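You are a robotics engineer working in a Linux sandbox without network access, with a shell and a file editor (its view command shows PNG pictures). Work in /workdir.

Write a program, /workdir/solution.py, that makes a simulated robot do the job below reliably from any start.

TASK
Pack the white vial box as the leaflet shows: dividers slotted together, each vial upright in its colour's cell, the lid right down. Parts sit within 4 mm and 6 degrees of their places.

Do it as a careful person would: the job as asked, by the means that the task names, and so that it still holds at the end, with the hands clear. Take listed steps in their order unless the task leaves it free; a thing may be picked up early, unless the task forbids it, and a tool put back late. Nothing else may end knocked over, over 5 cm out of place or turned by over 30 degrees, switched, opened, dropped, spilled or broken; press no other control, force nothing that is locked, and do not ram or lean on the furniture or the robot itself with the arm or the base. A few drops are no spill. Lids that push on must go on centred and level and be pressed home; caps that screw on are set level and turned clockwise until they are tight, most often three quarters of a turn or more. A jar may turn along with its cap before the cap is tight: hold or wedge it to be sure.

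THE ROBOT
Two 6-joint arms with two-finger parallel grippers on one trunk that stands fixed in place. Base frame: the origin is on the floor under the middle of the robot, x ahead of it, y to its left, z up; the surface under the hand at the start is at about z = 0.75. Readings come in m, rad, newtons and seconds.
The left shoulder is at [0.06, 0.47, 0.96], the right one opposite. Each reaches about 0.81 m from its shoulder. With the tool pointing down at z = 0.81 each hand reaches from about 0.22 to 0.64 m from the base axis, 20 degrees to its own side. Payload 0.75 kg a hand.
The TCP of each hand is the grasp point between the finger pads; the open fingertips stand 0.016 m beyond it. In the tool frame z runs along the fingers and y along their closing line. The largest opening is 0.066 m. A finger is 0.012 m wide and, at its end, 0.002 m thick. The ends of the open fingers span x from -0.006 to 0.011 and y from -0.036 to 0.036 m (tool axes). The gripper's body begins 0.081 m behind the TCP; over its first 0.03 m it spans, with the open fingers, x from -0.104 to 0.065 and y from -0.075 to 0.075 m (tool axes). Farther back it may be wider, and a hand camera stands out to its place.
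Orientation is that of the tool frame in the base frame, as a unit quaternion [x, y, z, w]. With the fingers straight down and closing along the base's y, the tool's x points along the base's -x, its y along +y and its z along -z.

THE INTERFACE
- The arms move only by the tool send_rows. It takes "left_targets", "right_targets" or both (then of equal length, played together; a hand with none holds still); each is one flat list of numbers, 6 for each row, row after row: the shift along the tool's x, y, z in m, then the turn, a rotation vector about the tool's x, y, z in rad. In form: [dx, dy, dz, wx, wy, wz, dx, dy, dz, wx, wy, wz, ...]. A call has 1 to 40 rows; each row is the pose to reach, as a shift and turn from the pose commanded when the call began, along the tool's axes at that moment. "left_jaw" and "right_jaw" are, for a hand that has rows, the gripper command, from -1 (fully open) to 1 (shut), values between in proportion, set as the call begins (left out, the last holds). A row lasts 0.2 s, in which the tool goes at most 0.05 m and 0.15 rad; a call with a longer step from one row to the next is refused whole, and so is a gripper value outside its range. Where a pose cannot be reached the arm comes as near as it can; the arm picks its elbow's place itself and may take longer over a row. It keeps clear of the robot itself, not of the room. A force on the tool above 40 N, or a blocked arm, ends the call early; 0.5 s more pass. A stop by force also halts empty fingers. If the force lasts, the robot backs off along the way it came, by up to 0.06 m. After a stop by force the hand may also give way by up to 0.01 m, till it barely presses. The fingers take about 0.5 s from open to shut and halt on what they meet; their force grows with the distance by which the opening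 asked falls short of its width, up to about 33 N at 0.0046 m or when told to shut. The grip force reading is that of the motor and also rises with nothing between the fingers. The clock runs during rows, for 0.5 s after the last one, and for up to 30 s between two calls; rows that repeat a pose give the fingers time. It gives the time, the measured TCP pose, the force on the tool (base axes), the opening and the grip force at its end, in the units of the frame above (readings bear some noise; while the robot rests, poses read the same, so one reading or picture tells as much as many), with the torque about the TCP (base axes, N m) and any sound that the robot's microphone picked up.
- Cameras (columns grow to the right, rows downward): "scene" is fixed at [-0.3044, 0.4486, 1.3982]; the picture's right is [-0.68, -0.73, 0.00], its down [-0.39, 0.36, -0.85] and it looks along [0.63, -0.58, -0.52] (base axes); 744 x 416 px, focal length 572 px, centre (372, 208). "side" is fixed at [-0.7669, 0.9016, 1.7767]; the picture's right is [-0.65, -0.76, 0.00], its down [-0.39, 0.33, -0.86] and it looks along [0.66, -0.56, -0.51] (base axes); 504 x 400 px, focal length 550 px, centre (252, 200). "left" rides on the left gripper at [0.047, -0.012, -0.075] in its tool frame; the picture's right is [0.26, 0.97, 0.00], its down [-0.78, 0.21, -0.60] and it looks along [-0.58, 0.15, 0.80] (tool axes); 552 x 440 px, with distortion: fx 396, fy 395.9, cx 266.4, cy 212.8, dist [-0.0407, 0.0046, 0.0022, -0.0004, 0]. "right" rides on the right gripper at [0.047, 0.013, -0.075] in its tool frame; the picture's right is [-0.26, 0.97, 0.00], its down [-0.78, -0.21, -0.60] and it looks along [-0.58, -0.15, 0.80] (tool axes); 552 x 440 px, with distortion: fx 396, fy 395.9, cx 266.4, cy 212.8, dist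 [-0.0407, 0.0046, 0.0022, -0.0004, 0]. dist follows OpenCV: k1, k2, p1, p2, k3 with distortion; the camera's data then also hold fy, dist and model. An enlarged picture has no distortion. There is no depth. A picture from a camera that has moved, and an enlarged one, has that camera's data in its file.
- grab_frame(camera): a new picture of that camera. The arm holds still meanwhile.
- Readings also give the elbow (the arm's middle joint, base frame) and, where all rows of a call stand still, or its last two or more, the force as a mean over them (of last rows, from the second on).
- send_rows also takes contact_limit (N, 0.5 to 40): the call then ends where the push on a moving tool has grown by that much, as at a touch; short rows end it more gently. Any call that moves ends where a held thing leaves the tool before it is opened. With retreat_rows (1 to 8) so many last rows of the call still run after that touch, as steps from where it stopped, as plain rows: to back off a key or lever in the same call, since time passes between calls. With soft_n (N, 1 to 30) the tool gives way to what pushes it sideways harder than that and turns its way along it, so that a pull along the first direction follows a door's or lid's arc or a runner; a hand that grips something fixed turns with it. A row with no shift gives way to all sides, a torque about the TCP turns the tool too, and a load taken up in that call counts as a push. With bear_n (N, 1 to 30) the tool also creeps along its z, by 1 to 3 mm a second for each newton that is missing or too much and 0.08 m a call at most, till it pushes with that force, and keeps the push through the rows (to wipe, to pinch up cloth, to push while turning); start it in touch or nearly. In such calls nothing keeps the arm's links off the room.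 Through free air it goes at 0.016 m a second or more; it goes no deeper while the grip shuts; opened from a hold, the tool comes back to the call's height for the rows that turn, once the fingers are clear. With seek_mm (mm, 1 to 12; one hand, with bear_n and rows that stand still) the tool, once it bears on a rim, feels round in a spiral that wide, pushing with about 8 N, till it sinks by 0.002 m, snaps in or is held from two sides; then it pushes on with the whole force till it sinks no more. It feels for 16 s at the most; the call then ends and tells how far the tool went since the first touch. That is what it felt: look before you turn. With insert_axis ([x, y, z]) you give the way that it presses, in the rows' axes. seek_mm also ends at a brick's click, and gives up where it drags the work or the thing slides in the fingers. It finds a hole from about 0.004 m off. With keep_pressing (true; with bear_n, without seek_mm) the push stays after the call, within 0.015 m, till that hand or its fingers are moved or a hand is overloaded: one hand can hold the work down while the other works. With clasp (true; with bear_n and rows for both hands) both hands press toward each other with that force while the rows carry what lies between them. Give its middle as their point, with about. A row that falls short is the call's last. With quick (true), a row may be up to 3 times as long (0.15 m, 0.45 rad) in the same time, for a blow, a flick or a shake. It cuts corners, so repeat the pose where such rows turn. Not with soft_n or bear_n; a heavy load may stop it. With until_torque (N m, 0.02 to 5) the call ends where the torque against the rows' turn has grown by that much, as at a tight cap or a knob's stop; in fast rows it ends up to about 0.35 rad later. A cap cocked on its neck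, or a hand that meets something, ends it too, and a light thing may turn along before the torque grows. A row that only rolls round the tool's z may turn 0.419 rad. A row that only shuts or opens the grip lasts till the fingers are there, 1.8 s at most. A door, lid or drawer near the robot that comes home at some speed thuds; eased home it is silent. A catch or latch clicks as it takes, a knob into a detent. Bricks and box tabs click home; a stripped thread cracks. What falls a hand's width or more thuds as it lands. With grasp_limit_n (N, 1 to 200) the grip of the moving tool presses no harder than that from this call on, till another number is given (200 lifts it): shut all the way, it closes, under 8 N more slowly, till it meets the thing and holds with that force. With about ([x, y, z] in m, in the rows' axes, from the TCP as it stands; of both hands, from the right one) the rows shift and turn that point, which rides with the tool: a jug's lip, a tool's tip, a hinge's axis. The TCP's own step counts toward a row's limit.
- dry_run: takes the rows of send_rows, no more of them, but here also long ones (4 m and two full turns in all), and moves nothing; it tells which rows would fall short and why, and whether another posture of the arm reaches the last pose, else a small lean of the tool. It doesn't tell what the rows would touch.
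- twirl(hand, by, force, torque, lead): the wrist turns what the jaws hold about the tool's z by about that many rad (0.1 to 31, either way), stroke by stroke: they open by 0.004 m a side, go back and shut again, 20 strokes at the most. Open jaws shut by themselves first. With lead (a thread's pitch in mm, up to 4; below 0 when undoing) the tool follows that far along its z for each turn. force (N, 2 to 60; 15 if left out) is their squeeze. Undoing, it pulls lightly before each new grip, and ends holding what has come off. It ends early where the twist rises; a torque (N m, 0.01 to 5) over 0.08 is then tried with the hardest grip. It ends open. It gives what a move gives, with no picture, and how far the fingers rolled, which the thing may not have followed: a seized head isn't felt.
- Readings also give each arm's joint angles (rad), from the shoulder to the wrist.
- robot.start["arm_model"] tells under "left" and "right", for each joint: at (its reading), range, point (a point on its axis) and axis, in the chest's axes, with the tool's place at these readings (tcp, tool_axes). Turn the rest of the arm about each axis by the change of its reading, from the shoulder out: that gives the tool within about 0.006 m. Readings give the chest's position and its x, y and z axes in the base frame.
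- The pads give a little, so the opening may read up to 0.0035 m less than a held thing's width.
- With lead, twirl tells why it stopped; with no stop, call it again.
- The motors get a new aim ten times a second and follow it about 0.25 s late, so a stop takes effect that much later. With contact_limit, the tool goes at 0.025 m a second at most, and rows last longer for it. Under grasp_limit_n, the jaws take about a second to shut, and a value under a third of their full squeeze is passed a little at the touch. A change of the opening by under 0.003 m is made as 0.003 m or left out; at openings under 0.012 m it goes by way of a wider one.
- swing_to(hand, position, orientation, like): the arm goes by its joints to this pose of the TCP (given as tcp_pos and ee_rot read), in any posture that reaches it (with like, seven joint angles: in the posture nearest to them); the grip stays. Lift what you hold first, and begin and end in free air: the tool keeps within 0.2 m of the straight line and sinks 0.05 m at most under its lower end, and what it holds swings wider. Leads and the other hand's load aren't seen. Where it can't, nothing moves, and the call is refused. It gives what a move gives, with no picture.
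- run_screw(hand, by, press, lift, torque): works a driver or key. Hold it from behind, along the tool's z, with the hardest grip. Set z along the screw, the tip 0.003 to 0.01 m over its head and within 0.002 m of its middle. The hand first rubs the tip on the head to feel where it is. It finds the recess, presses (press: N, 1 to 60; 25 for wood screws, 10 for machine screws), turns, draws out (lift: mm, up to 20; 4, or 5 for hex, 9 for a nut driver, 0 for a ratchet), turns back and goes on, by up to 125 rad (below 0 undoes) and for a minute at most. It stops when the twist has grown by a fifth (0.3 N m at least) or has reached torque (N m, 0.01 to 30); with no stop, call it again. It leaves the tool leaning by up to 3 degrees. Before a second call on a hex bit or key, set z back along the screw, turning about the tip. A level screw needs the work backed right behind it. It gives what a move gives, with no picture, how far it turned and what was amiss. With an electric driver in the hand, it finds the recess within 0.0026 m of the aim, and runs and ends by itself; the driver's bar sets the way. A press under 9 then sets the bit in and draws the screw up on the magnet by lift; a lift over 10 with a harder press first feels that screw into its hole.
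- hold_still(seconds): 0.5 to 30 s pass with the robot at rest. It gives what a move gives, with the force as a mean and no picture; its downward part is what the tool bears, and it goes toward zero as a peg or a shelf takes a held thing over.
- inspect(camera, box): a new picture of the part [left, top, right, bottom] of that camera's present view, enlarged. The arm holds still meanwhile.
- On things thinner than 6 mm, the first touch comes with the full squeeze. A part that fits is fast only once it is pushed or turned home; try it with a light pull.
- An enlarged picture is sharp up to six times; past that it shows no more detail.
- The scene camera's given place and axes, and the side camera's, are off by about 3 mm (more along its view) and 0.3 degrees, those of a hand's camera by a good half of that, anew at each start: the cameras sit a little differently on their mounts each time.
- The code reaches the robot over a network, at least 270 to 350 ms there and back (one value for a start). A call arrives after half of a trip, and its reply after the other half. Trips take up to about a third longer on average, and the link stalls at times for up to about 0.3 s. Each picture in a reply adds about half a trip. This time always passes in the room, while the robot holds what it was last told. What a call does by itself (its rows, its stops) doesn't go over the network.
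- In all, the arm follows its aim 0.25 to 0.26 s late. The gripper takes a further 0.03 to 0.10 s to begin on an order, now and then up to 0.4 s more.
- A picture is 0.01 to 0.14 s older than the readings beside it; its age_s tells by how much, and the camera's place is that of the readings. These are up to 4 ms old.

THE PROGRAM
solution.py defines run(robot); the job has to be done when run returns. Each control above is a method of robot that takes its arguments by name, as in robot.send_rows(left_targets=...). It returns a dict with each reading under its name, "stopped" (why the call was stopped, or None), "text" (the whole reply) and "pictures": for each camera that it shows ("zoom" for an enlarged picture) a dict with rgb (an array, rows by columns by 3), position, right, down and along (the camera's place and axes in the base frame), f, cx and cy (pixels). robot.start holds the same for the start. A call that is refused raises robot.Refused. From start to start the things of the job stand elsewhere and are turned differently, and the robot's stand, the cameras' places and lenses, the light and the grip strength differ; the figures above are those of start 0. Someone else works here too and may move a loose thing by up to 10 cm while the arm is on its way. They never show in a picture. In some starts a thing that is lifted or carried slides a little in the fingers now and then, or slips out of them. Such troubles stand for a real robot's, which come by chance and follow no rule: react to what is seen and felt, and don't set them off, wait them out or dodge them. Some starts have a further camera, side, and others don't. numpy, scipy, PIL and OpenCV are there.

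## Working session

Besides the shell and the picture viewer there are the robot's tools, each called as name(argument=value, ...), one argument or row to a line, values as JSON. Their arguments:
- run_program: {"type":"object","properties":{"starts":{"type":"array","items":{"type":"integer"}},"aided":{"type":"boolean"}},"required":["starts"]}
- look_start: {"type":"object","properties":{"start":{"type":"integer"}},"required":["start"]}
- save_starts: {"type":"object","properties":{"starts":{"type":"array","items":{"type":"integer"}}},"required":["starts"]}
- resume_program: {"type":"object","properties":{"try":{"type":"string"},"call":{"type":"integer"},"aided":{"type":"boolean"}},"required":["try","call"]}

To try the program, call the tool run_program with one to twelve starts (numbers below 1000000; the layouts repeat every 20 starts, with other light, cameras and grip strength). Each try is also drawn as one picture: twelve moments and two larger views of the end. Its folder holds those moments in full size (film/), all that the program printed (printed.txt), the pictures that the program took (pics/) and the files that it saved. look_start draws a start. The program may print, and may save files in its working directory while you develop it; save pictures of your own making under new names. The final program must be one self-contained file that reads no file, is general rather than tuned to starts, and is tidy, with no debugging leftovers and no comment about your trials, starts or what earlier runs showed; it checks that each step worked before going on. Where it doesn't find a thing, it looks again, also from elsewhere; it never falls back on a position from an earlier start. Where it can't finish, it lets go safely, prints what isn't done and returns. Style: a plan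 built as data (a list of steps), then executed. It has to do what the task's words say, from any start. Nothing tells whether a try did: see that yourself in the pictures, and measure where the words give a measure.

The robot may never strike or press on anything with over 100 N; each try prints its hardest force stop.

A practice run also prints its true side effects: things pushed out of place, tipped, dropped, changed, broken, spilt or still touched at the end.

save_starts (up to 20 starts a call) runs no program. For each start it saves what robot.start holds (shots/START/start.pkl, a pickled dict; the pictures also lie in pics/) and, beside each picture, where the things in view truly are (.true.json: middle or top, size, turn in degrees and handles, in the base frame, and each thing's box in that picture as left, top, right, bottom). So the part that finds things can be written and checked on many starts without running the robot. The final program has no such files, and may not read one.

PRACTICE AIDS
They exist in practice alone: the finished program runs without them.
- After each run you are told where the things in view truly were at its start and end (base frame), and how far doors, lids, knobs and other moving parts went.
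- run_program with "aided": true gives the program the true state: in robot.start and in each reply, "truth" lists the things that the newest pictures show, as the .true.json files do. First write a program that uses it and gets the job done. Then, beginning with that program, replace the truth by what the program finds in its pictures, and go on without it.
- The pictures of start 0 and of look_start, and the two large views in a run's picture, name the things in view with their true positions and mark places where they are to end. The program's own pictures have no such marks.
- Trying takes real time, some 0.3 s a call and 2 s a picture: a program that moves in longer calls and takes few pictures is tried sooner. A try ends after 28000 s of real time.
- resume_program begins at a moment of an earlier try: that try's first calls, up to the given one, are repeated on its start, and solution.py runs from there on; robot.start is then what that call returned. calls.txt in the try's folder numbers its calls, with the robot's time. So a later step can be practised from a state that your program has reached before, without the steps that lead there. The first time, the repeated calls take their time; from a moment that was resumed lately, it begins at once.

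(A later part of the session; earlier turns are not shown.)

```bash
cd /workdir && cat src/35_finding.py src/40_arm.py src/45_calibration.py
```

```text
# ---------------------------------------------------------------- first guesses at where things are

HUES = {"red": 0, "yellow": 48, "green": 135, "blue": 220}


def on_bench(points):
    return (points[..., 0] > 0.17) & (points[..., 0] < 0.62) & (np.abs(points[..., 1]) < 0.6)


def hue_of(colour):
    red, green, blue = np.moveaxis(np.asarray(colour), -1, 0)
    return np.arctan2(np.sqrt(3) * (green - blue), 2 * red - green - blue)


def saturation(colour):
    return (colour.max(-1) - colour.min(-1)) / (colour.max(-1) + 0.12)


def colour_name(colour):
    return min(HUES, key=lambda name: abs(wrap(hue_of(colour) - HUES[name] * DEG)))


def grid_points(frame, pitch, count):
    line = (np.arange(count) - (count - 1) / 2) * pitch
    return apply(frame, np.stack([*np.meshgrid(line, line), np.zeros((count, count))], -1))


def peaks(score, floor, apart):
    """Rows and columns of the local maxima above a floor."""
    return zip(*np.nonzero((score > floor) & (score >= cv2.dilate(score, np.ones((apart, apart), np.uint8)))))


def sides(view, frame, pitch, size, half):
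    """For each point of the frame's plane, how well the sides of a rectangle about it lie on clean edges."""
    tone, clear = (view.flatten(image, frame, pitch, size) for image in (view.tone, view.clear))
    slopes = [cv2.Sobel(tone, -1, 1 - axis, axis, ksize=1) for axis in (0, 1)]
    total, reach = 0, [round(length * MM / pitch) for length in half]
    for axis, stretch in ((0, np.array((0, 1))), (1, np.array((1, 0)))):
        power = cv2.transform(cv2.blur(slopes[axis], 1 + 8 * stretch) ** 2, np.ones((1, 3)) / 3)
        clutter = cv2.transform(cv2.blur(slopes[1 - axis] ** 2, 1 + 8 * stretch), np.ones((1, 3)) / 3)
        strength = np.where(clear > 0.99, power / (power + 6 * clutter + 0.05 ** 2), 0.2).astype(np.float32)
        strength = cv2.dilate(strength, np.ones(1 + 2 * stretch, np.uint8))
        side = np.sqrt(cv2.blur(strength, 1 + 2 * reach[1 - axis] * stretch).clip(0))
        total = total + np.roll(side, reach[axis], 1 - axis) + np.roll(side, -reach[axis], 1 - axis)
    total[:reach[1]] = total[-reach[1]:] = total[:, :reach[0]] = total[:, -reach[0]:] = 0
    return total


def rectangles(view, shape, count, near=None):
    """Upright poses of the shape at which its level rectangles best meet the picture's edges."""
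    pitch, size, yaws = 2 * MM, 280, np.arange(0, 180, 4) * DEG
    middle = view.on_plane(view.size * (0.5, 0.33), TABLE)
    if near is not None:
        size, yaws, middle = max(shape.HALF) + 60, heading(near) + np.arange(-9, 10, 3) * DEG, near[:3, 3]
    found = []
    for yaw in yaws:
        frame = shift(*middle[:2], TABLE) @ turn(z=yaw)
        score = sum(sides(view, frame @ shift(z=z * MM), pitch, size, half) for *half, z in shape.FRAMES)
        for row, column in peaks(score, score.max() * 0.8, 9):
            found.append((score[row, column], frame @ shift(*(np.array([column, row]) - (size - 1) / 2) * pitch)))
    places = [place for _, place in sorted(found, key=lambda item: -item[0]) if on_bench(place[:3, 3])]
    return distinct(places)[:count]


def distinct(places):
    kept = []
    for place in places[:200]:
        if not any(np.linalg.norm((place - other)[:2, 3]) < 8 * MM
                   and abs(wrap(heading(place) - heading(other), np.pi)) < 9 * DEG for other in kept):
            kept.append(place)
    return kept


def caps(view, height=TABLE + 0.08):
    """The colour and place of each cap that shows: a coloured ring round a white disc."""
    pitch, size = 1 * MM, 700
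    frame = shift(*view.on_plane(view.size * (0.5, 0.33), height))
    colour = view.flatten(view.colour * view.clear[..., None], frame, pitch, size)
    vivid = cv2.GaussianBlur(saturation(colour), (0, 0), 1)
    around = np.rint([(7 * np.sin(angle), 7 * np.cos(angle)) for angle in np.arange(10) * np.pi / 5]).astype(int)
    score = np.min([np.roll(vivid, offset, (0, 1)) for offset in around], 0) - vivid
    points = grid_points(frame, pitch, size)
    score = cv2.GaussianBlur(score, (0, 0), 1) * on_bench(points) * (colour.min(2) > 0.45)
    return [(colour_name(colour[tuple((at + around).T % size)].mean(0)), points[at])
            for at in peaks(score, 0.1, 15)]


def colours_at(view, body, points):
    """The colours that the view shows at those of a body's points that the fingers leave free."""
    pixels = view.pixels(apply(body.world(), points))[None]
    return view.sample(view.colour, pixels)[view.sample(view.clear, pixels) * view.inside(pixels) > 0.99]


def label_showing(views, box, side=-1):
    """How much of the orange label the views show on one long side of the box; 1 for a whole one."""
    points = np.array(list(itertools.product(range(-36, 37, 8), (31 * side,), (9, 17, 25)))) * MM
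    colours = [colours_at(view, box, points) for view in views
               if apply(inv(box.world()), view.world()[:3, 3])[1] * side > 0.05]
    orange = [(np.abs(hue_of(seen) - 24 * DEG) < 14 * DEG) & (saturation(seen) > 0.4) for seen in colours]
    return sum(part.sum() for part in orange) / len(points)


def print_showing(views, lid):
    """In what share of the views that show it the lid's top is blank at its margin and printed in the middle."""
    margin = np.array([(x, y, LID.TOP) for x in range(-52, 53, 8) for y in (-25, 25)]) * MM
    middle = np.array([(x, y, LID.TOP) for x in range(-34, 35, 1) for y in range(-12, 13, 2)]) * MM
    votes = []
    for view in views:
        blank, inked = (colours_at(view, lid, points).mean(1) for points in (margin, middle))
        if len(blank) > len(margin) / 2 and len(inked):
            white = np.median(blank)
            votes.append(white > 0.6 and np.percentile(blank, 8) > 0.88 * white
                         and np.percentile(inked, 3) < 0.9 * np.median(inked) and np.median(inked) > 0.9 * white)
    return sum(votes) / max(len(votes), 1)


def evidence(*bodies):
    """The support of fitted bodies, marked down where few edges showed."""
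    return sum(body.support * body.samples for body in bodies) / (sum(body.samples for body in bodies) + 20)


def matches(shape, view, doubt, count=3, near=None):
    """Bodies of that shape fitted to a view from the likely places; with near, only from those about there."""
    bodies = [Body(shape, guess) for guess in rectangles(view, shape, count, near)]
    for body in bodies:
        fit([view], {body: doubt}, tries=32)
    return bodies


def stands(view):
    """Stands fitted to a view from the poses that put the most caps over holes, each with that count."""
    points = np.array([point for _, point in caps(view)]).reshape(-1, 3)
    guesses = {}
    for (a, b), hole in itertools.product(itertools.combinations(points, 2), STAND.HOLES):
        if abs(np.linalg.norm(b - a) - 0.05) < 0.006:
            place = shift(*a[:2], TABLE) @ turn(z=np.arctan2(*(b - a)[1::-1])) @ shift(*-hole)
            misses = np.linalg.norm(apply(inv(place), points)[:, None, :2] - STAND.HOLES, axis=2).min(1)
            guesses[tuple(np.rint(place[:2, 3] / 0.01))] = (np.clip(1.5 - misses / 0.01, 0, 1).sum(), place)
    found = [(Body(STAND, place), count) for count, place in sorted(guesses.values(), key=lambda g: -g[0])[:4]]
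    for body, _ in found:
        fit([view], {body: spread(4, 10, 3, 3)}, tries=32)
    return found


# ---------------------------------------------------------------- the arms

class Trouble(Exception):
    """A step did not go as it should."""


def about(axis, angle):
    cross = np.array([[0, -axis[2], axis[1]], [axis[2], 0, -axis[0]], [-axis[1], axis[0], 0]])
    return np.eye(3) + np.sin(angle) * cross + (1 - np.cos(angle)) * cross @ cross


def camera_pose(picture):
    return pose(picture["position"], square_up(np.array([picture[k] for k in ("right", "down", "along")]).T))


class Arm:
    """One arm. Poses are true ones; what is read and what is commanded stay inside this class."""

    MOTORS = [0, 1, 3, 4, 5, 6]
    SAG = np.array([0, 0.043, 0.033, 0, 0, 0])                     # rad for each m of lever
    FRICTION = np.array([0.005, 0.012, 0.0065, 0.002, 0.002, 0.004])  # rad that a joint trails its aim
    STRAIGHT, OPEN = 0.195, 0.066

    def __init__(self, robot, side):
        self.robot, self.side = robot, side
        model, chest = robot.start["arm_model"][side], np.array(robot.start["chest position"])
        self.rest, points, axes, self.limits = (np.array(model[key], float)[self.MOTORS]
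                                                for key in ("at", "point", "axis", "range"))
        self.points, self.axes = points + chest, unit(axes)
        self.tool = pose(model["tcp"] + chest, square_up(np.array(model["tool_axes"]).T))
        self.shoulder = self.points[1]
        self.offset, self.joints, self.way, self.synced = np.zeros(6), self.rest, np.zeros(6), False
        self.hand = Body(None, np.eye(4))
        self.take(robot.start)
        self.aim = self.read.copy()
        self.picture = robot.start["pictures"][side]
        self.size = np.array(self.picture["rgb"].shape[1::-1])
        self.given_mount = inv(self.read) @ camera_pose(self.picture)
        self.mount = self.plain_mount = self.find_mount()

    # kinematics

    def forward(self, joints):
        """The tool's pose at these joint angles, and how it moves with each of them."""
        axes, origin, lines, pivots = np.eye(3), np.zeros(3), [], []
        for axis, point, angle in zip(self.axes, self.points, joints - self.rest):
            lines.append(axes @ axis)
            pivots.append(axes @ point + origin)
            axes = axes @ about(axis, angle)
            origin = pivots[-1] - axes @ point
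        tool = pose(origin, axes) @ self.tool
        return tool, np.c_[np.cross(lines, tool[:3, 3] - pivots), lines].T

    def refine(self, goal, joints):
        for _ in range(25):
            tool, jacobian = self.forward(joints)
            miss = np.r_[goal[:3, 3] - tool[:3, 3], tool[:3, :3] @ to_step(inv(tool) @ goal)[3:]]
            if np.abs(miss).max() < 1e-6:
                return joints
            step = np.linalg.solve(jacobian.T @ jacobian + 1e-8 * np.eye(6), jacobian.T @ miss)
            joints = joints + step * min(1, 0.4 / np.abs(step).max())
        return None

    def solve(self, goal, bend=0.3):
        """Joint angles for a pose, with the elbow up and bent by that much at least, or None."""
        wrist, home = goal[:3, 3] - 0.2 * goal[:3, 2] - self.shoulder, self.points[4] - self.shoulder
        if np.linalg.norm(wrist) > 0.606:
            return None
        seed = np.array([self.rest[0], 0.3, 1.4, 0, 1.4, 0])
        seed[0] += self.axes[0, 2] * wrap(np.arctan2(wrist[1], wrist[0]) - np.arctan2(home[1], home[0]))
        seed[5] = heading(inv(self.forward(seed)[0]) @ goal)
        joints = self.refine(goal, seed)
        if joints is None:
            return None
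        joints[5] = wrap(joints[5])
        inside = (joints > self.limits[:, 0] + 0.15).all() and (joints < self.limits[:, 1] - 0.15).all()
        return joints if inside and joints[2] > self.STRAIGHT + bend and joints[4] > 0.3 else None

    def command(self, joints, way):
        """The pose to ask for so that the joints, coming that way, get to these angles."""
        sag = -self.SAG * self.forward(joints)[1][2]
        return self.forward(joints - self.offset - sag + self.FRICTION * way)[0]

    # readings

    def take(self, reply):
        side = self.side
        self.gap = reply[side + "_finger_gap"]
        self.hand.shape = hand_shape(round(self.gap, 4))
        self.locate(pose(reply[side + "_tcp_pos"], Rotation.from_quat(reply[side + "_ee_rot"]).as_matrix()),
                    np.array(reply[side + "_joint angles"])[self.MOTORS])

    def locate(self, read, near):
        joints = self.refine(read, near)
        self.read, self.joints = read, near if joints is None else joints
        self.hand.place = self.forward(self.joints + self.offset)[0]

    @property
    def place(self):
        return self.hand.place

    def find_mount(self):
        """The camera's place on the hand, by where the fingers show in its picture."""
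        picture = self.picture
        lens = np.array([[picture["f"], 0, picture["cx"] - 0.5], [0, picture["fy"], picture["cy"] - 0.5], [0, 0, 1]])
        square = lens.copy()
        square[1, 1] = square[0, 0]
        rgb = cv2.undistort(np.asarray(picture["rgb"]), lens, np.array(picture["dist"]), None, square)
        view = View({**picture, "rgb": rgb}, Body(None, np.eye(4)), self.given_mount)
        fingers = Body(self.hand.shape, np.eye(4))
        fit([view], {fingers: spread(2, 2.5, 0.15, 0.15)}, tries=100)
        return inv(fingers.place) @ self.given_mount

    def vantages(self, target):
        """Postures, well above the bench, from which the camera sees a point aslant between the fingers."""
        postures, eye = [], self.mount[:3, 3]
        slants = ((-25, 20), (-25, 32), (-12, 20), (-12, 40), (0, 30), (0, 44), (12, 44))
        for yaw, (pitch, angle), distance in itertools.product(range(0, 360, 30), slants, (0.26, 0.32, 0.38)):
            sight = eye + distance * unit((-np.tan(angle * DEG), -eye[1] / 0.09, 1))
            goal = shift(*target) @ turn(z=yaw * DEG) @ turn(y=pitch * DEG) @ DOWN @ shift(*-sight)
            if goal[2, 3] > CRUISE and 0.24 < goal[0, 3] < target[0] + 0.04:
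                postures.append(self.solve(goal))
        return [joints for joints in postures if joints is not None]

    def pixels(self, points, place):
        """Where points show in the camera's whole picture, with the hand at a place."""
        local = apply(inv(place @ self.mount), points)
        return self.picture["f"] * local[:, :2] / np.maximum(local[:, 2:], 0.02) + (self.picture["cx"], self.picture["cy"])

    def look(self, points=None, margin=12):
        """A picture from the hand's camera, enlarged to the given points."""
        box = np.r_[0, 0, self.size]
        if points is not None and len(points):
            pixels = np.clip(self.pixels(points, self.place), 0, box[2:])
            middle = (pixels.min(0) + pixels.max(0)) / 2
            half = box[2:] / 2 * np.clip(((np.ptp(pixels, axis=0) + 2 * margin) / box[2:]).max(), 1 / 5, 1)
            middle = np.clip(middle, half, box[2:] - half)
            box = np.r_[middle - half, middle + half]
        picture = self.robot.inspect(camera=self.side, box=[round(float(x)) for x in box])["pictures"]["zoom"]
        self.locate(camera_pose(picture) @ inv(self.given_mount), self.joints)
        view = View(picture, Body(self.hand.shape, self.place), self.mount)
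        view.arm, view.joints = self, self.joints
        return view

    def rebase(self, view):
        """Brings the camera's place in an earlier view up to date with the calibration."""
        view.hand.place, view.mount = self.forward(view.joints + self.offset)[0], self.mount
        return view

    # moves

    def send(self, aims, gap=None, **options):
        """Plays commanded poses, one for each row."""
        if gap is not None:
            options[self.side + "_jaw"] = float(np.clip(1 - 2 * gap / self.OPEN, -1, 1))
        for first in range(0, len(aims), 22):
            rows = [to_step(inv(self.aim) @ aim) for aim in aims[first:first + 22]]
            reply = self.robot.send_rows(**{self.side + "_targets": np.ravel(rows).tolist()}, **options)
            self.aim = aims[first:first + 22][-1]
            self.heed(reply)

    def heed(self, reply):
        """Takes the readings. After a stop the commanded pose is only roughly known."""
        self.take(reply)
        if reply["stopped"]:
            self.aim, self.synced = self.command(self.joints + self.offset, 0), False
            raise Trouble(f"the {self.side} arm was stopped: {reply['stopped']}")

    def swing(self, joints):
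        """Goes by the joints through free air, which also makes the commanded pose known again."""
        aim = self.command(joints, 0)
        try:
            reply = self.robot.swing_to(hand=self.side, position=aim[:3, 3].tolist(),
                                        orientation=Rotation.from_matrix(aim[:3, :3]).as_quat().tolist(),
                                        like=np.insert(joints - self.offset, 2, 0).tolist())
        except self.robot.Refused as refusal:
            raise Trouble(f"the {self.side} arm cannot swing there: {refusal}") from None
        self.aim, self.way, self.synced = aim, np.zeros(6), True
        self.heed(reply)

    def effort(self, *goals):
        """How awkward it is to work at these poses; infinite where one is out of reach."""
        postures = [self.solve(goal, 0.45) for goal in goals]
        if any(joints is None for joints in postures):
            return np.inf
        ahead = max(apply(goal, hand_shape(self.OPEN).vertices)[:, 0].max() for goal in goals)
        bend, roll = min(joints[2] for joints in postures) - self.STRAIGHT, postures[0][5]
        return (0.15 * abs(roll - self.joints[5]) + 2 * max(abs(roll) - 2.4, 0)
                + 6 * max(0.8 - bend, 0) + 25 * max(ahead - 0.55, 0))

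    def move(self, *goals, pace=0.035, gap=None):
        """Straight lines through the goals, with each joint's aim led by what its friction takes."""
        start, joints, aims = self.place, self.joints + self.offset, []
        stuck = joints
        for goal in goals:
            end = self.solve(goal, 0.1)
            if end is None:
                raise Trouble(f"the {self.side} arm does not reach {goal[:3, 3].round(3)}")
            turning = max(np.abs(end - joints).max(), np.linalg.norm(to_step(inv(start) @ goal)[3:]))
            count = int(np.ceil(max(np.linalg.norm((goal - start)[:3, 3]) / pace, turning / min(0.12, 4 * pace), 1)))
            for part in np.arange(1, count + 1) / count:
                between = joints + (end - joints) * part
                exact = self.refine(pose(start[:3, 3] + (goal - start)[:3, 3] * part,
                                         self.forward(between)[0][:3, :3]), between)
                between = between if exact is None else exact
                moves = np.abs(between - stuck) > 0.001
                self.way, stuck = np.where(moves, np.sign(between - stuck), self.way), np.where(moves, between, stuck)
                aims.append(self.command(between, self.way))
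            start, joints = goal, end
        self.send(self.spaced(aims), gap)

    def spaced(self, aims):
        """The same poses, with rows put in where a step is too long."""
        rows = [self.aim]
        for aim in aims:
            last, step = rows[-1], to_step(inv(rows[-1]) @ aim)
            count = int(max(np.linalg.norm(step[:3]) / 0.047, np.linalg.norm(step[3:]) / 0.14)) + 1
            rows += [last @ from_step(step * k / count) for k in range(1, count + 1)]
        return rows[1:]

    def glide(self, goal, point, slack=None):
        """Shifts the aim by what a point of the tool lacks, and tells what it then still lacks.

        The orientation is left alone, which keeps the wrist from wandering. Slack is let out at the end."""
        way = apply(goal, point) - apply(self.place, point)
        count = int(np.linalg.norm(way) / (4 * MM)) + 1
        aims = [shift(*(way * k / count)) @ self.aim for k in range(1, count + 1)]
        self.send(aims if slack is None else aims + [aims[-1], shift(*slack) @ aims[-1]])
        return apply(goal, point) - apply(self.place, point)

    def settle(self, goal, point, within=0.8 * MM, onward=(0, 0, 0), gap=None):
        """Comes down on a pose with the waist, shoulder and elbow all turning, till a point of the tool is right.

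        The waist comes from the side that suits the onward way, and is eased so that it does not creep on."""
        tool, jacobian = self.forward(self.refine(goal, self.joints))
        waist, shoulder, elbow = unit(jacobian[:3, :3].T + np.cross(jacobian[3:, :3].T, -0.2 * tool[:3, 2]))
        waist = waist * np.copysign(1, waist @ onward)
        way = (shoulder + elbow) / -(shoulder + elbow)[2] + 0.4 * waist
        far, near, close = (shift(*(-back * MM * way)) @ goal for back in (26, 14, 7))
        for attempt in range(5):
            self.move(far, near, pace=0.012, gap=gap)
            self.glide(close, point)
            miss = self.glide(goal, point, None if waist @ onward > 0.2 else -2 * MM * waist)
            askew = np.linalg.norm(to_step(inv(self.place) @ goal)[3:])
            if max(np.linalg.norm(miss[:2]), askew / 20) < within * (1 + 0.3 * attempt):
                return
        raise Trouble(f"the {self.side} hand does not come to rest at its place")

    def grip(self, gap, force=200):
        """Opens or shuts the fingers where the hand stands."""
        self.send([self.aim] * 2, gap, grasp_limit_n=force)


class Calibration:
    """Works out the arms' joint offsets from views of level things that stay where they are."""

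    DOUBT = np.array([15, 8, 8, 45, 20, 25, 4, 4, 4]) / 1000    # rad: six joints, then the camera's turn

    def __init__(self, arms):
        self.arms, self.sightings = list(arms), {}
        self.found = np.zeros((len(self.arms), 9))

    def add(self, view, landmark):
        """Takes up a view in which the landmark may lie some centimetres from where it is expected."""
        guesses = matches(landmark.shape, view, spread(4, 10, 3, 3), 2, landmark.place)
        if guesses and self.sight(view, landmark, max(guesses, key=evidence).place):
            self.solve()

    def sight(self, view, landmark, guess):
        body = Body(landmark.shape, guess)
        fit([view], {body: spread(2, 3, 1, 1)}, tries=32)
        if body.support > 0.5 and body.samples > 50:
            root = np.linalg.inv(np.linalg.cholesky(body.variance + np.diag(spread(0.2, 0.2, 0.05, 0.05) ** 2)))
            self.sightings[view] = landmark, inv(view.world()) @ body.place, root
        return view in self.sightings

    def polish(self):
        """Fits each view again from where the landmark now should be, and drops those that disagree."""
        for view, (landmark, _, _) in list(self.sightings.items()):
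            self.sight(view, landmark, landmark.place)
        while self.sightings and max((misses := self.solve()).values()) > 2.5:
            del self.sightings[max(misses, key=misses.get)]

    def turn_round(self, landmark):
        """Gives a landmark that looks the same from both ends the opposite heading."""
        landmark.place = landmark.place @ turn(z=np.pi)
        for view, (mark, seen, root) in self.sightings.items():
            if mark is landmark:
                self.sightings[view] = mark, seen @ turn(z=np.pi), root * (-1, -1, 1, -1, -1, 1)

    def count(self, arm, landmark):
        return sum(view.arm is arm and sighting[0] is landmark for view, sighting in self.sightings.items())

    def solve(self):
        """Updates the arms and the landmarks, and tells how badly each view still fits."""
        landmarks = list(dict.fromkeys(sighting[0] for sighting in self.sightings.values()))

        def misses(guess):
            self.found = guess[:self.found.size].reshape(self.found.shape)
            for arm, found in zip(self.arms, self.found * self.DOUBT):
                arm.offset, arm.mount = found[:6], turn(*found[6:]) @ arm.plain_mount
            for landmark, (x, y, yaw) in zip(landmarks, guess[self.found.size:].reshape(-1, 3)):
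                landmark.place = shift(x, y, TABLE) @ turn(z=yaw)
            return np.concatenate([self.found.ravel()] + [
                root @ to_step(inv(view.arm.rebase(view).world() @ seen) @ landmark.place)
                for view, (landmark, seen, root) in self.sightings.items()])

        first = np.r_[self.found.ravel(), np.ravel([(*mark.place[:2, 3], heading(mark.place)) for mark in landmarks])]
        left = misses(least_squares(misses, first, x_scale="jac", max_nfev=15).x)[self.found.size:]
        for arm in self.arms:
            arm.locate(arm.read, arm.joints)
        return dict(zip(self.sightings, np.sqrt((left.reshape(-1, 6) ** 2).mean(1))))
```

```bash
cd /workdir && cat src/50_bench.py src/60_handling.py
```

```text
# ---------------------------------------------------------------- what stands where

SURVEY = (("left", 0.34, 0, 18), ("right", -0.06, -20, 12), ("right", -0.2, 10, 15), ("right", -0.34, 0, 18),
          ("right", -0.45, 20, 15), ("left", 0.06, 20, 16), ("left", 0.15, -20, 12), ("left", 0.24, 0, 15))


def best_of(candidates, least, enough):
    """The best of some scored candidates; the search ends at one that is good enough."""
    best = None
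    for score, candidate in candidates:
        if score > least:
            least, best = score, candidate
        if least > enough:
            break
    return best


class Bench:
    """The arms, the things on the bench as they were last seen, and the ways of finding them."""

    def __init__(self, robot):
        self.left, self.right = self.arms = Arm(robot, "left"), Arm(robot, "right")
        self.calibration = Calibration(self.arms)
        self.box = self.stand = self.holder = self.lid = None
        self.dividers, self.vials, self.views = [], [], []

    def things(self):
        return [body for body in (self.box, self.stand, self.holder, self.lid, *self.dividers, *self.vials) if body]

    def around(self, body):
        return [other for other in self.things() if np.linalg.norm(other.middle() - body.middle()) < 0.16]

    def packed(self):
        return [body for body in self.things() if body.parent is self.box]

    def load(self, arm):
        return [body for body in self.things() if body.parent is arm.hand]

    # getting about

    def other(self, arm):
        return self.right if arm is self.left else self.left

    def rise(self, arm):
        """Straight up until the hand and its load pass over everything."""
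        lowest = min(apply(body.world(), body.shape.vertices)[:, 2].min() for body in (arm.hand, *self.load(arm)))
        if lowest < OVERHEAD - 6 * MM:
            arm.move(shift(z=OVERHEAD - lowest) @ arm.place, pace=0.02)

    def travel(self, arm, goal, gap=None):
        self.withdraw(self.other(arm))
        self.cross(arm, goal, gap)

    def cross(self, arm, goal, gap=None):
        self.rise(arm)
        if not arm.synced:
            arm.swing(arm.joints + arm.offset)
        arm.move(goal, gap=gap)

    def withdraw(self, arm):
        """Takes a hand out of the middle, to its own side."""
        side = np.sign(arm.shoulder[1])
        if arm.place[1, 3] * side < 0.3:
            goals = [shift(0.3, 0.34 * side, CRUISE) @ turn(z=yaw * DEG) @ DOWN for yaw in range(0, 360, 15)]
            self.cross(arm, min(goals, key=arm.effort))

    def view_from(self, arm, joints, points=None, margin=30):
        """A picture from a posture, or None where the arm cannot get there."""
        if joints is None:
            return None
        if arm.forward(joints)[0][1, 3] * np.sign(arm.shoulder[1]) < 0.3:
            self.withdraw(self.other(arm))
        self.rise(arm)
        try:
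            arm.swing(joints)
        except Trouble:
            return None
        if arm.gap < arm.OPEN - 3 * MM and not self.load(arm):
            arm.grip(arm.OPEN)
        return arm.look(points, margin)

    def survey(self, again=0):
        """Pictures of the whole bench; each further survey takes them from other places."""
        views = []
        for side, y, yaw, pitch in SURVEY:
            arm = getattr(self, side)
            goal = (shift(0.25 + 0.045 * again, y + 0.05 * np.sign(y) * (again % 2), 1.12 - 0.025 * again)
                    @ turn(z=yaw * (-1) ** again * DEG) @ turn(y=(pitch - 4 * again) * DEG) @ DOWN)
            views.append(self.view_from(arm, arm.solve(goal)))
        return [view for view in views if view]

    def circle(self, arm, body, count, taken, zoom=True):
        """Pictures of a body from postures that differ as much as they can."""
        postures = arm.vantages(body.middle())
        for _ in range(min(count, len(postures))):
            taken.append(max(postures, key=lambda joints: min(
                np.linalg.norm((joints - other) * (1, 1, 1, 1, 1, 0.4)) for other in taken or [arm.joints])))
            view = self.view_from(arm, taken[-1], body.corners() if zoom else None, 40)
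            if view:
                yield view

    def search(self, find, name, last=None):
        """Tries the pictures at hand, then new ones of the last known place, then new surveys."""
        if self.views and find([view.arm.rebase(view) for view in self.views]):
            return
        if last is not None:
            arm = self.left if last.middle()[1] > 0.03 else self.right
            if find(list(self.circle(arm, last, 3, [], zoom=False))):
                return
        for again in (0, 1, 2)[bool(self.views):]:
            if find(self.survey(again)):
                return
        raise Trouble(f"the {name} is not to be found")

    # finding

    def get_bearings(self):
        """Finds the box and the stand, calibrates the arms on them, and finds the other things."""
        self.views = self.survey()
        self.search(self.calibrate_right, "box")
        self.search(self.calibrate_left, "vial stand")
        self.search(self.find_holder, "divider holder")
        views = [view.arm.rebase(view) for view in self.views]
        self.find_lid(views)
        self.find_vials(views)
        self.views = []

    def calibrate(self, arm, landmarks):
        """Whether the landmarks, each with a number of views, were seen well enough to calibrate the arm."""
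        taken, before = [], dict(self.calibration.sightings)
        for landmark, count in landmarks:
            for view in self.circle(arm, landmark, count, taken):
                self.calibration.add(view, landmark)
        self.calibration.polish()
        if self.calibration.count(arm, landmarks[0][0]) >= landmarks[0][1] - 1:
            return True
        self.calibration.sightings = before
        self.calibration.solve()
        return False

    def calibrate_right(self, views):
        views = sorted(views, key=lambda view: view.arm is not self.right)
        box = best_of(((evidence(body) + 0.3 * min(1, sum(label_showing([view], body, side) for side in (1, -1))), body)
                       for view in views for body in matches(BOX, view, spread(4, 10, 3, 3), 2)), 0.52, 0.72)
        if box is None or not self.calibrate(self.right, [(box, 4)]):
            return False
        views = [view.arm.rebase(view) for view in (*self.calibration.sightings, *views) if view.arm is self.right]
        if label_showing(views, box, 1) > label_showing(views, box, -1):
            self.calibration.turn_round(box)
        self.box = box
        return True

    def calibrate_left(self, views):
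        stand = best_of(((evidence(body) + 0.08 * count, body) for view in views if view.arm is self.left
                         for body, count in stands(view)), 0.75, np.inf)
        if stand is None or not self.calibrate(self.left, [(stand, 3), (self.box, 1)]):
            return False
        self.stand = stand
        return True

    def find_box(self, views):
        def candidates():
            for view in views:
                for guess in rectangles(view, BOX, 2):
                    box = Body(BOX, guess @ turn(z=np.pi * (np.cos(heading(guess) - heading(self.box.place)) < 0)))
                    inside = [Body(body.shape, body.place, box) for body in self.packed()]
                    fit(views, {box: spread(3, 0.5, 0.2, 2)}, inside, tries=24)
                    yield evidence(box, *inside), box
        found = best_of(candidates(), 0.5, 0.6)
        if found:
            self.box.place = found.place
        return found

    def find_holder(self, views):
        def candidates():
            for view in sorted(views, key=lambda view: abs(view.world()[1, 3] + 0.3)):
                for guess, flip in itertools.product(rectangles(view, HOLDER, 2), (0, np.pi)):
                    holder = Body(HOLDER, guess @ turn(z=flip))
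                    cards = [Body(LONG if half > 20 else SHORT, shift(x * MM, y * MM, HOLDER.TOP * MM), holder)
                             for x, y, half in HOLDER.SEATS]
                    fit(views, {holder: spread(3, 0.5, 0.2, 2)}, cards, tries=16)
                    yield evidence(holder, *sorted(cards, key=evidence)[len(self.packed()):]), (holder, cards)
        found = best_of(candidates(), 0.47, 0.55)
        if found:
            self.holder, cards = found
            self.dividers = [card for card in self.dividers if card.parent is self.box] + [
                card for card in cards if card.support > 0.3]
        return found

    def find_lid(self, views):
        def candidates():
            for view in sorted(views, key=lambda view: abs(view.world()[1, 3] + 0.3)):
                for guess in rectangles(view, LID, 3):
                    lid = Body(LID, guess @ shift(z=4 * MM))
                    fit(views, {lid: spread(3, 3, 4, 2)}, tries=24)
                    yield evidence(lid) + 0.3 * print_showing(views, lid), lid
        self.lid = best_of(candidates(), 0.55, 0.8)
        return self.lid

    def find_vials(self, views):
        """Adds the standing vials that the views show and that are not known yet."""
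        for view in views:
            for colour, point in caps(view):
                if all(np.linalg.norm(vial.middle()[:2] - point[:2]) > 16 * MM for vial in self.vials):
                    in_stand = (np.abs(apply(inv(self.stand.place), point)[:2]) < np.array(STAND.HALF) * MM).all()
                    vial = Body(VIAL, shift(*point[:2], TABLE + STAND.FLOOR * MM * in_stand), colour=colour)
                    self.vials.append(vial)


# ---------------------------------------------------------------- taking things and putting them down

HALF_TURNS, DIAGONALS, ANY_TURNS = ([turn(z=yaw * DEG) for yaw in yaws]
                                    for yaws in ((0, 180), range(45, 360, 90), range(0, 360, 20)))
TIPS = np.array([Hand.PAD, 0, Hand.TIP]) * MM
HELD_FLAT = np.r_[np.array([1.5, 0.25, 1]) * MM, np.array([0.5, 1.5, 0.4]) * DEG]
HELD_ROUND = np.r_[np.array([2, 0.6, 1]) * MM, np.array([0.7, 2, 0]) * DEG]


def pinch(x, z, tilt=0):
    """The tool's pose on a thing with the fingertips at x and z (mm), leaning about the closing line (degrees)."""
    return shift(x * MM, 0, z * MM) @ turn(y=tilt * DEG) @ DOWN @ shift(*-TIPS)


@dataclasses.dataclass
class Grip:
    """How a kind of thing is held. Lengths are in mm."""

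    tools: list          # the tool's poses on it, the upright one first
    turns: list          # turns about its axis that leave it the same
    depth: float         # how far the fingers reach down its sides
    width: float
    opening: float
    within: float        # how well the open fingers have to be centred
    force: float
    play: np.ndarray     # how far it may lie from its usual place in the fingers


GRIPS = {LONG: Grip([pinch(-40.5, 39)], HALF_TURNS, 11, 2.1, 14, 1.5, 200, HELD_FLAT),
         SHORT: Grip([pinch(-13.5, 39)], HALF_TURNS, 11, 2.1, 14, 1.5, 200, HELD_FLAT),
         VIAL: Grip([pinch(0, 68.5, tilt) for tilt in (0, 12, -12, 24, -24)], ANY_TURNS,
                    9.5, 20.5, 36, 1.2, 200, HELD_ROUND),
         LID: Grip([pinch(0, 35, tilt) for tilt in (0, 12, -12, 24, -24)], HALF_TURNS,
                   16, 61.8, 66, 0.7, 15, HELD_FLAT),
         BOX: Grip([way @ pinch(x, 41, tilt) for tilt in (0, 15, -15) for x in (0, 30, -30) for way in HALF_TURNS],
                   [np.eye(4)], 15, 56.2, 66, 1.5, 10, HELD_FLAT)}


def overhead(place):
    """The pose straight above a thing's place at which it passes over the others."""
    return shift(z=OVERHEAD - place[2, 3]) @ place


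def easiest(arm, place, turns, tools):
    """The least effort with which an arm holds a thing at a place and above it; the turn and tool pose for that."""
    best = np.inf, turns[0], tools[0]
    for tool in tools:
        cost = 1.7 * lean(tool @ DOWN) + 5 * np.linalg.norm(apply(tool, TIPS)[:2] - apply(tools[0], TIPS)[:2])
        for way in turns if cost < best[0] else ():
            effort = cost + arm.effort(overhead(place @ way) @ tool, place @ way @ tool)
            if effort < best[0]:
                best = effort, way, tool
    return best


def clearance(points, body):
    """How far points lie from a body's footprint."""
    local = apply(inv(levelled(body.world())), points)[..., :2]
    return np.linalg.norm(np.maximum(np.abs(local) - body.shape.span[1, :2], 0), axis=-1)


class Handler(Bench):

    def carrier(self, body):
        return next((arm for arm in self.arms if body.parent is arm.hand), None)

    def picture(self, arm, bodies):
        """A picture of what the hand leaves free of the bodies."""
        eye = (arm.place @ arm.mount)[:3, 3]
        points = np.concatenate([apply(body.world(), body.shape.outline(apply(inv(body.world()), eye))[0])
                                 for body in bodies])
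        return arm.look(points[~hidden(points, eye, arm.hand, 2 * MM)], 20)

    def observe(self, arm, doubts, seen=(), framed=None):
        """Takes a picture and fits the bodies to it."""
        view = self.picture(arm, framed or doubts)
        fit([view], doubts, seen, self.around(next(iter(doubts))))
        return view

    def clearness(self, arm, goal):
        """How much of the box's edges, in the direction that has the fewest, the camera would see from a pose."""
        eye, back = (goal @ arm.mount)[:3, 3], arm.place @ inv(goal)
        points, along, _, _ = BOX.outline(apply(inv(self.box.place), eye))
        points = apply(self.box.place, points)
        free = (np.abs(arm.pixels(points, goal) - arm.size / 2) < arm.size / 2 - 8).all(1)
        for body in (arm.hand, *self.load(arm)):
            free[free] = ~hidden(apply(back, points[free]), apply(back, eye), body, 2 * MM)
        for body in (self.box, *self.packed()):
            free[free] = ~hidden(points[free], eye, body, -0.1 * MM)
        return (np.abs(along[free, :2]) > 1e-4).sum(0).min()

    def descend(self, arm, goals, point):
        """Glides through the goals; tells how far it stays above the last, or above one where it is held up."""
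        for goal in goals:
            short = -arm.glide(goal, point)[2]
            if short > 3.5 * MM:
                break
        return short + goal[2, 3] - goals[-1][2, 3]

    def grasp(self, arm, body, sight):
        """Looks at a thing from above and takes hold of it."""
        grip = GRIPS[body.shape]
        effort, way, tool = easiest(arm, body.world(), grip.turns, grip.tools)
        if effort == np.inf:
            raise Trouble(f"it is out of the {arm.side} arm's reach")
        body.place = body.place @ way
        goal = body.world() @ tool
        self.travel(arm, goal @ shift(z=apply(goal, TIPS)[2] - OVERHEAD), arm.OPEN)
        sight(arm, body)
        above, halfway, goal = (body.world() @ shift(z=height * MM) @ tool
                                for height in (grip.depth + 3, grip.depth / 2, 0))
        arm.settle(above, TIPS, grip.within * MM, gap=grip.opening * MM)
        if self.descend(arm, [halfway, goal], TIPS) > 3.5 * MM:
            raise Trouble("the fingers came down on something")
        arm.grip(0, grip.force)
        self.check_hold(arm, body)
        offset = to_step(inv(body.world()) @ arm.place @ inv(tool)) * (1, 0, 1, 0, 1, 0)
        body.parent, body.place = arm.hand, inv(from_step(offset) @ tool)

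    def pick(self, arm, body, sight):
        self.grasp(arm, body, sight)
        arm.move(shift(z=25 * MM) @ arm.place, pace=0.006)
        self.rise(arm)
        self.check_hold(arm, body)

    def check_hold(self, arm, body):
        if not -4 < arm.gap / MM - GRIPS[body.shape].width < 2:
            raise Trouble(f"the {arm.side} hand has not got it")

    def bring(self, arm, body, seat, turns, offsets):
        """Carries a thing over its seat in the box and looks at both; tells that seat, turned the easiest way."""
        tool, options = inv(body.place), []
        for way in turns:
            effort = easiest(arm, self.box.place @ seat, [way], [tool])[0]
            for offset in offsets if effort < np.inf else ():
                goal = overhead(self.box.place @ offset @ seat @ way) @ tool
                if arm.effort(goal) < effort + 1:
                    options.append((effort + 15 / (self.clearness(arm, goal) + 5), way, goal))
        if not options:
            raise Trouble("the box is out of reach")
        _, way, goal = min(options, key=lambda option: option[0])
        self.travel(arm, goal)
        self.check_hold(arm, body)
        self.sight_box(arm)
        return seat @ way

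    def put_down(self, arm, body, place):
        """Stands the held thing on the table and lets go."""
        goal = place @ inv(body.place)
        if self.descend(arm, [shift(z=3 * MM) @ goal, shift(z=-1 * MM) @ goal], body.place[:3, 3]) > 5 * MM:
            raise Trouble("it came down on something")
        self.release(arm, body, None)
        body.place = levelled(body.place)

    def release(self, arm, body, parent):
        grip = GRIPS[body.shape]
        body.attach(parent)
        arm.grip(min((grip.width + 11) * MM, arm.OPEN))
        arm.move(shift(z=(grip.depth + 12) * MM) @ arm.place, pace=0.006)
        self.rise(arm)

    def sight_box(self, arm, _=None):
        """Finds the box, the dividers in it and the hand's load exactly."""
        box, cards = self.box, [card for card in self.dividers if card.parent is self.box]
        box.place = levelled(box.place)
        doubts = {box: spread(2.5, 1, 0.3, 2)}
        doubts.update({card: spread(0.3, 0.4, 0.5, 2 if card.shape is SHORT else 0.2) for card in cards})
        doubts.update({body: GRIPS[body.shape].play for body in self.load(arm)})
        view = self.observe(arm, doubts)
        if evidence(box) < 0.35:
            raise Trouble("the box is not where it was")
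        return view
```

```bash
cd /workdir && cat src/65_steps.py src/70_plan.py dbg.py build.py
```

```text
# ---------------------------------------------------------------- the steps of the job

CELLS = np.array([(27 * column - 40.5, y, BOX.FLOOR) for column in range(4) for y in (13.5, -13.5)]) * MM
EASY_REACH = 0.535     # from the shoulder; within it the hand can be steered finely at any height over the box


class Packer(Handler):

    def stretch(self, place):
        """How far the right arm has to reach for the farthest cell of a box at that place."""
        return np.linalg.norm((apply(place, CELLS) - self.right.shoulder)[:, :2], axis=1).max()

    def draw_box_near(self):
        """Moves the box along the table until all its cells are within the right arm's easy reach."""
        arm, box = self.right, self.box
        if self.stretch(box.place) < EASY_REACH:
            return
        rim = apply(box.place, BOX.outline(UP)[0][::4])
        others = [body for body in self.things() if body is not box and body.parent is None]
        least = [min(clearance(rim, body).min() - 2 * MM, 15 * MM) for body in others]
        ways = [np.array([x, y, 0]) for x in np.arange(-0.2, 0.05, 0.01) for y in np.arange(-0.2, 0.05, 0.01)]
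        ways = [way for way in ways if rim[:, 0].min() + way[0] > 0.22 and all(
            clearance(rim + way * np.linspace(0, 1, 12)[:, None, None], body).min() >= room
            for body, room in zip(others, least))]
        way = min(ways, key=lambda way: np.linalg.norm(way) + 10 * max(
            self.stretch(shift(*way) @ box.place) - EASY_REACH + 12 * MM, 0))
        place = shift(*way) @ levelled(box.place)
        self.grasp(arm, box, self.sight_box)
        arm.move(shift(z=5 * MM) @ arm.place, shift(z=5 * MM) @ place @ inv(box.place), pace=0.008)
        self.put_down(arm, box, place)
        self.sight_box(arm)

    def sight_card(self, arm, card):
        self.holder.place = levelled(self.holder.place)
        cards = [other for other in self.dividers if other.parent is self.holder]
        doubts = {card: np.r_[np.array([2, 0.3, 0.2]) * MM, np.array([1, 0.2, 0.4]) * DEG],
                  self.holder: spread(3, 1, 0.3, 1.5)}
        self.observe(arm, doubts, cards, [card])
        if evidence(card) < 0.3:
            raise Trouble("the divider is not where it was")

    def set_divider(self, shape, seat):
        arm, grip = self.right, GRIPS[shape]
        if not self.load(arm):
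            card = min((card for card in self.dividers if card.shape is shape and card.parent is self.holder),
                       key=lambda card: easiest(arm, card.world(), grip.turns, grip.tools)[0])
            self.pick(arm, card, self.sight_card)
        card, = self.load(arm)
        seat = self.bring(arm, card, seat, HALF_TURNS, [np.eye(4)])
        self.enter(arm, card, seat)
        self.release(arm, card, self.box)
        card.place = seat
        self.sight_box(arm)

    def enter(self, arm, card, seat):
        """Dips one corner into the box, slides it to the wall, levels the card and lowers it."""
        half, held, frame = card.shape.half, inv(card.place), self.box.place @ seat
        inward = frame[:3, 0] @ unit((arm.shoulder - frame[:3, 3]) * (1, 1, 0))
        end, slope, rim = np.sign(inward), 0.5 - 0.15 * abs(inward), (BOX.TOP - BOX.FLOOR) * MM
        corner, foot = apply(card.place, (end * half, 0, 0)), card.place[:3, 3]

        def dipped(depth):
            return (frame @ shift(end * (half - 1.2 * MM + slope * depth), 0, rim - depth)
                    @ turn(y=end * 3.1 * MM / half) @ shift(-end * half) @ held)

        arm.settle(dipped(-3 * MM), corner, 1 * MM, end * frame[:3, 0])
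        if self.descend(arm, [dipped(10 * MM)], corner) > 3.5 * MM:
            raise Trouble("the divider came down on the rim")
        pushed = apply(inv(frame), card.world()[:3, 3])[0]
        self.box.place = shift(*frame[:3, 0] * pushed) @ self.box.place
        stages = [self.box.place @ seat @ shift(z=height * MM) @ held for height in (42, 32, 20, 10, 1)]
        arm.move(*stages[:2], pace=0.003)
        short = self.descend(arm, stages[2:], foot)
        if short > 2.5 * MM:
            raise Trouble(f"the divider sticks {short / MM:.0f} mm above its place")

    def sight_vial(self, arm, vial):
        view = arm.look(vial.corners(), 45)
        top = apply(vial.world(), UP * VIAL.HEIGHT * MM)
        found = [point for colour, point in caps(view, top[2])
                 if colour == vial.colour and np.linalg.norm(point - top) < 15 * MM]
        if not found:
            raise Trouble(f"the {vial.colour} vial is not where it was")
        vial.place = shift(*found[0] - top) @ vial.place
        fit([view], {vial: spread(1.5, 1, 0.7)}, hiding=self.around(vial))

    def free_spot(self):
        """A place on the bare table that both arms reach."""
        points = np.array([(x, y, TABLE) for x in np.arange(0.22, 0.42, 0.01) for y in np.arange(-0.12, 0.06, 0.01)])
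        room = np.min([clearance(points, body) for body in self.things() if not self.carrier(body)], axis=0)
        left, right = (np.linalg.norm((points - arm.shoulder)[:, :2], axis=1) for arm in self.arms)
        cost = np.maximum(0.05 - room, 0) + np.maximum(left - 0.52, 0) + 2 * np.maximum(right - 0.52, 0)
        cost = np.where(room > 24 * MM, cost + 0.05 * np.abs(points[:, 0] - 0.28), np.inf)
        return [shift(*points[k]) for k in np.argsort(cost)[:(cost < np.inf).sum()]]

    def stand_vial(self, arm, vial):
        """Stands the held vial where the right arm can take it upright."""
        options = ((spot, *easiest(arm, spot, ANY_TURNS, [inv(vial.place)])) for spot in self.free_spot())
        spot = next((spot @ way for spot, effort, way, _ in options if effort < np.inf), None)
        if spot is None:
            raise Trouble("there is no free place to stand the vial")
        self.travel(arm, overhead(spot) @ inv(vial.place))
        self.check_hold(arm, vial)
        self.observe(arm, {vial: GRIPS[VIAL].play})
        arm.move(*(shift(z=height * MM) @ spot @ inv(vial.place) for height in (30, 10)), pace=0.012)
        self.put_down(arm, vial, spot)

    def pack_vial(self, colour, cell):
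        grip = GRIPS[VIAL]
        for _ in range(4):
            vial = next((vial for vial in self.vials if self.carrier(vial)), None)
            if vial is None:
                options = [(easiest(arm, vial.place, grip.turns, grip.tools)[0] + 0.9 * (arm is self.left), arm, vial)
                           for arm in self.arms for vial in self.vials if vial.colour == colour and not vial.parent]
                if not options:
                    raise Trouble(f"there is no {colour} vial")
                _, arm, vial = min(options, key=lambda option: option[0])
                self.pick(arm, vial, self.sight_vial)
            arm = self.carrier(vial)
            if arm is self.right and lean(vial.place @ DOWN) < 8 * DEG:
                break
            self.stand_vial(arm, vial)
        else:
            raise Trouble("the right hand cannot get an upright hold on the vial")
        offsets = [shift(x * MM, y * MM) for x, y in ((0, 0), (15, 15), (15, -15), (-15, 15), (-15, -15))]
        seat = self.bring(arm, vial, shift(*cell), DIAGONALS, offsets)
        goal, foot = self.box.place @ seat @ inv(vial.place), vial.place[:3, 3]
        arm.settle(shift(z=80 * MM) @ goal, foot)
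        short = self.descend(arm, [shift(z=height * MM) @ goal for height in (68, 57, 44, 30, 15, 2)], foot)
        if short > 3.5 * MM:
            raise Trouble(f"the vial sticks {short / MM:.0f} mm above its place")
        self.release(arm, vial, self.box)
        vial.place = seat
        self.sight_box(arm)

    def sight_lid(self, arm, lid):
        self.observe(arm, {lid: spread(3, 2, 2, 2)})
        if evidence(lid) < 0.3:
            raise Trouble("the lid is not where it was")

    def close_box(self):
        arm, lid, seat = self.right, self.lid, shift(z=BOX.SHOULDER * MM)
        if not self.carrier(lid):
            self.pick(arm, lid, self.sight_lid)
        side = -np.sign(self.box.place[0, 1])
        offsets = [shift(x * MM, side * y * MM) for x in range(-60, 61, 30) for y in (80, 105, 130)]
        seat = self.bring(arm, lid, seat, HALF_TURNS, offsets)
        goal, foot = self.box.place @ seat @ inv(lid.place), lid.place[:3, 3]
        arm.move(shift(z=75 * MM) @ goal)
        arm.settle(shift(z=50 * MM) @ goal, foot)
        stages = [shift(z=height * MM) @ goal for height in (38, 26, 14, 4, -4)]
        short = self.descend(arm, stages, foot)
        print("lid short", short)
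        self.release(arm, lid, self.box)
        self.observe(arm, {lid: spread(1, 3, 2, 1), self.box: spread(2.5, 1, 0.3, 2)})


# ---------------------------------------------------------------- the plan

def make_plan():
    floor = BOX.FLOOR * MM
    plan = [("find the things", Packer.get_bearings, ()),
            ("draw the box near", Packer.draw_box_near, ()),
            ("long divider", Packer.set_divider, (LONG, shift(z=floor)))]
    plan += [(f"short divider {k + 1}", Packer.set_divider, (SHORT, shift(x * MM, 0, floor) @ turn(z=np.pi / 2)))
             for k, x in enumerate((0, -27, 27))]
    plan += [(f"{colour} vial {k + 1}", Packer.pack_vial, (colour, CELLS[2 * column + k]))
             for column, colour in enumerate(HUES) for k in range(2)]
    return plan + [("lid", Packer.close_box, ())]


def run(robot):
    packer, plan = Packer(robot), make_plan()
    for done, (name, action, arguments) in enumerate(plan):
        for _ in range(4):
            try:
                action(packer, *arguments)
                break
            except Trouble as trouble:
                print(f"{name}: {trouble}")
        else:
            print("Not done:", ", ".join(step[0] for step in plan[done:]))
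            return
    print("The box is packed.")
# ---- development only: logs and overlays
import pickle, time
np.set_printoptions(precision=1, suppress=True, linewidth=200)
_LOG = open('log.txt', 'w'); _S = spread(1, 1, 1, 1); _N = [0]; _T = {'t': 0, 'truth': None, 'calls': 0}
def log(*a): print(f"[{_T['calls']:3d} {_T['t']:5.0f}]", *a, file=_LOG, flush=True)
_NAMES = {BOX: 'box', HOLDER: 'holder', STAND: 'stand', LID: 'lid', VIAL: 'vial', LONG: 'long', SHORT: 'short'}
def _draw(view, probes):
    im = np.clip(view.rgb[..., ::-1] * 170. / np.percentile(view.rgb, 90), 0, 255).astype(np.uint8).copy()
    for p in probes:
        if p.view is view:
            for u, h in zip(p.pixels * 16, p.hits):
                cv2.circle(im, (int(u[0]), int(u[1])), 22, (0, 255, 0) if h > .4 else (0, 0, 255), -1, cv2.LINE_AA, 4)
    return im
_fit = fit
def fit(*a, **k):
    _T['probes'] = _fit(*a, **k); return _T['probes']
_observe = Handler.observe
def observe(self, arm, doubts, *a, **k):
    before = {b: b.place.copy() for b in doubts}
    state = [(_NAMES[b.shape], b.world(), b.colour, 'hand' if self.carrier(b) else _NAMES.get(b.parent and b.parent.shape), doubts.get(b)) for b in self.things()]
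    view = _observe(self, arm, doubts, *a, **k); _N[0] += 1
    cv2.imwrite(f'o{_N[0]:02d}.jpg', _draw(view, _T['probes']))
    pickle.dump(dict(state=state, hand=view.hand.place, mount=view.mount, gap=arm.gap, f=view.f, centre=view.centre, call=_T['calls']), open(f'o{_N[0]:02d}.pkl', 'wb'))
    log(f'o{_N[0]:02d}', arm.side)
    for b in doubts:
        log('    ', _NAMES[b.shape], 'HELD' * bool(self.carrier(b)), to_step(inv(before[b]) @ b.place) / _S, f'sup {b.support:.2f} n {b.samples:.0f} sd', np.sqrt(np.diag(b.variance)) / _S)
    return view
Handler.observe = observe
_sv = Packer.sight_vial
def sight_vial(self, arm, vial):
    before = vial.place.copy(); _sv(self, arm, vial); _N[0] += 1
    cv2.imwrite(f'o{_N[0]:02d}.jpg', _draw(_T['probes'][0].view, _T['probes']))
    log(f'o{_N[0]:02d}', arm.side, 'vial', to_step(inv(before) @ vial.place) / _S, f'sup {vial.support:.2f} n {vial.samples:.0f}', 'tilt', round(lean(arm.place @ DOWN) / DEG), 'at', vial.place[:3, 3] * 1000)
Packer.sight_vial = sight_vial
_glide = Arm.glide
def glide(self, goal, point=(0, 0, 0), *a, **k):
    m = _glide(self, goal, point, *a, **k)
    log('  glide z', round(apply(self.place, point)[2] * 1000 - 750, 1), 'miss', m / MM, 'rot', to_step(inv(self.place) @ goal)[3:] / DEG, 'F', np.array(_T['last'][self.side + '_ft_force'])); return m
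Arm.glide = glide
_grip = Arm.grip
def grip(self, gap, *a, **k):
    _grip(self, gap, *a, **k); log('  grip', round(gap * 1000, 1), '->', round(self.gap * 1000, 2), _T['last'][self.side + '_grasp_force'])
Arm.grip = grip
_move = Arm.move
def move(self, *goals, **k):
    _move(self, *goals, **k); log('  move', (goals[-1][:3, 3] * 1000).round(), 'miss', (goals[-1] - self.place)[:3, 3] / MM, to_step(inv(self.place) @ goals[-1])[3:] / DEG, 'gap', round(self.gap * 1000, 2))
Arm.move = move
class _Spy:
    def __init__(s, r): s.r = r; s.start = r.start; s.Refused = r.Refused
    def __getattr__(s, n):
        def call(**k):
            r = getattr(s.r, n)(**k); _T['calls'] += 1; _T['t'] = r.get('time_s', _T['t'])
            if 'left_ft_force' in r: _T['last'] = r
            if r.get('stopped'): log('STOPPED', r['stopped'])
            for line in r['text'].splitlines():
                if any(w in line.lower() for w in ('sound', 'click', 'thud', 'heard')): log('SOUND', line[:200])
            return r
        return call
_run = run; _print = print
def print(*a, **k):
    if 'file' not in k: log('PRINT', *a)
    _print(*a, **k)
_make_plan = make_plan
def make_plan():
    def wrap_(name, action):
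        def f(self, *a):
            log('====', name); action(self, *a)
            if name == 'find the things':
                for b in self.things(): log('    ', _NAMES[b.shape], b.colour, (b.world()[:3, 3] * 1000), round(heading(b.world()) / DEG), round(b.support, 2))
        return f
    return [(n, wrap_(n, a), args) for n, a, args in _make_plan()]
def run(robot):
    _run(_Spy(robot)); log('cpu', time.process_time())
import glob,sys
s=''.join(open(f).read() for f in sorted(glob.glob('/workdir/src/*.py')))
for extra in sys.argv[1:]: s+='\n\n'+open(extra).read()
open('/workdir/solution.py','w').write(s)
```

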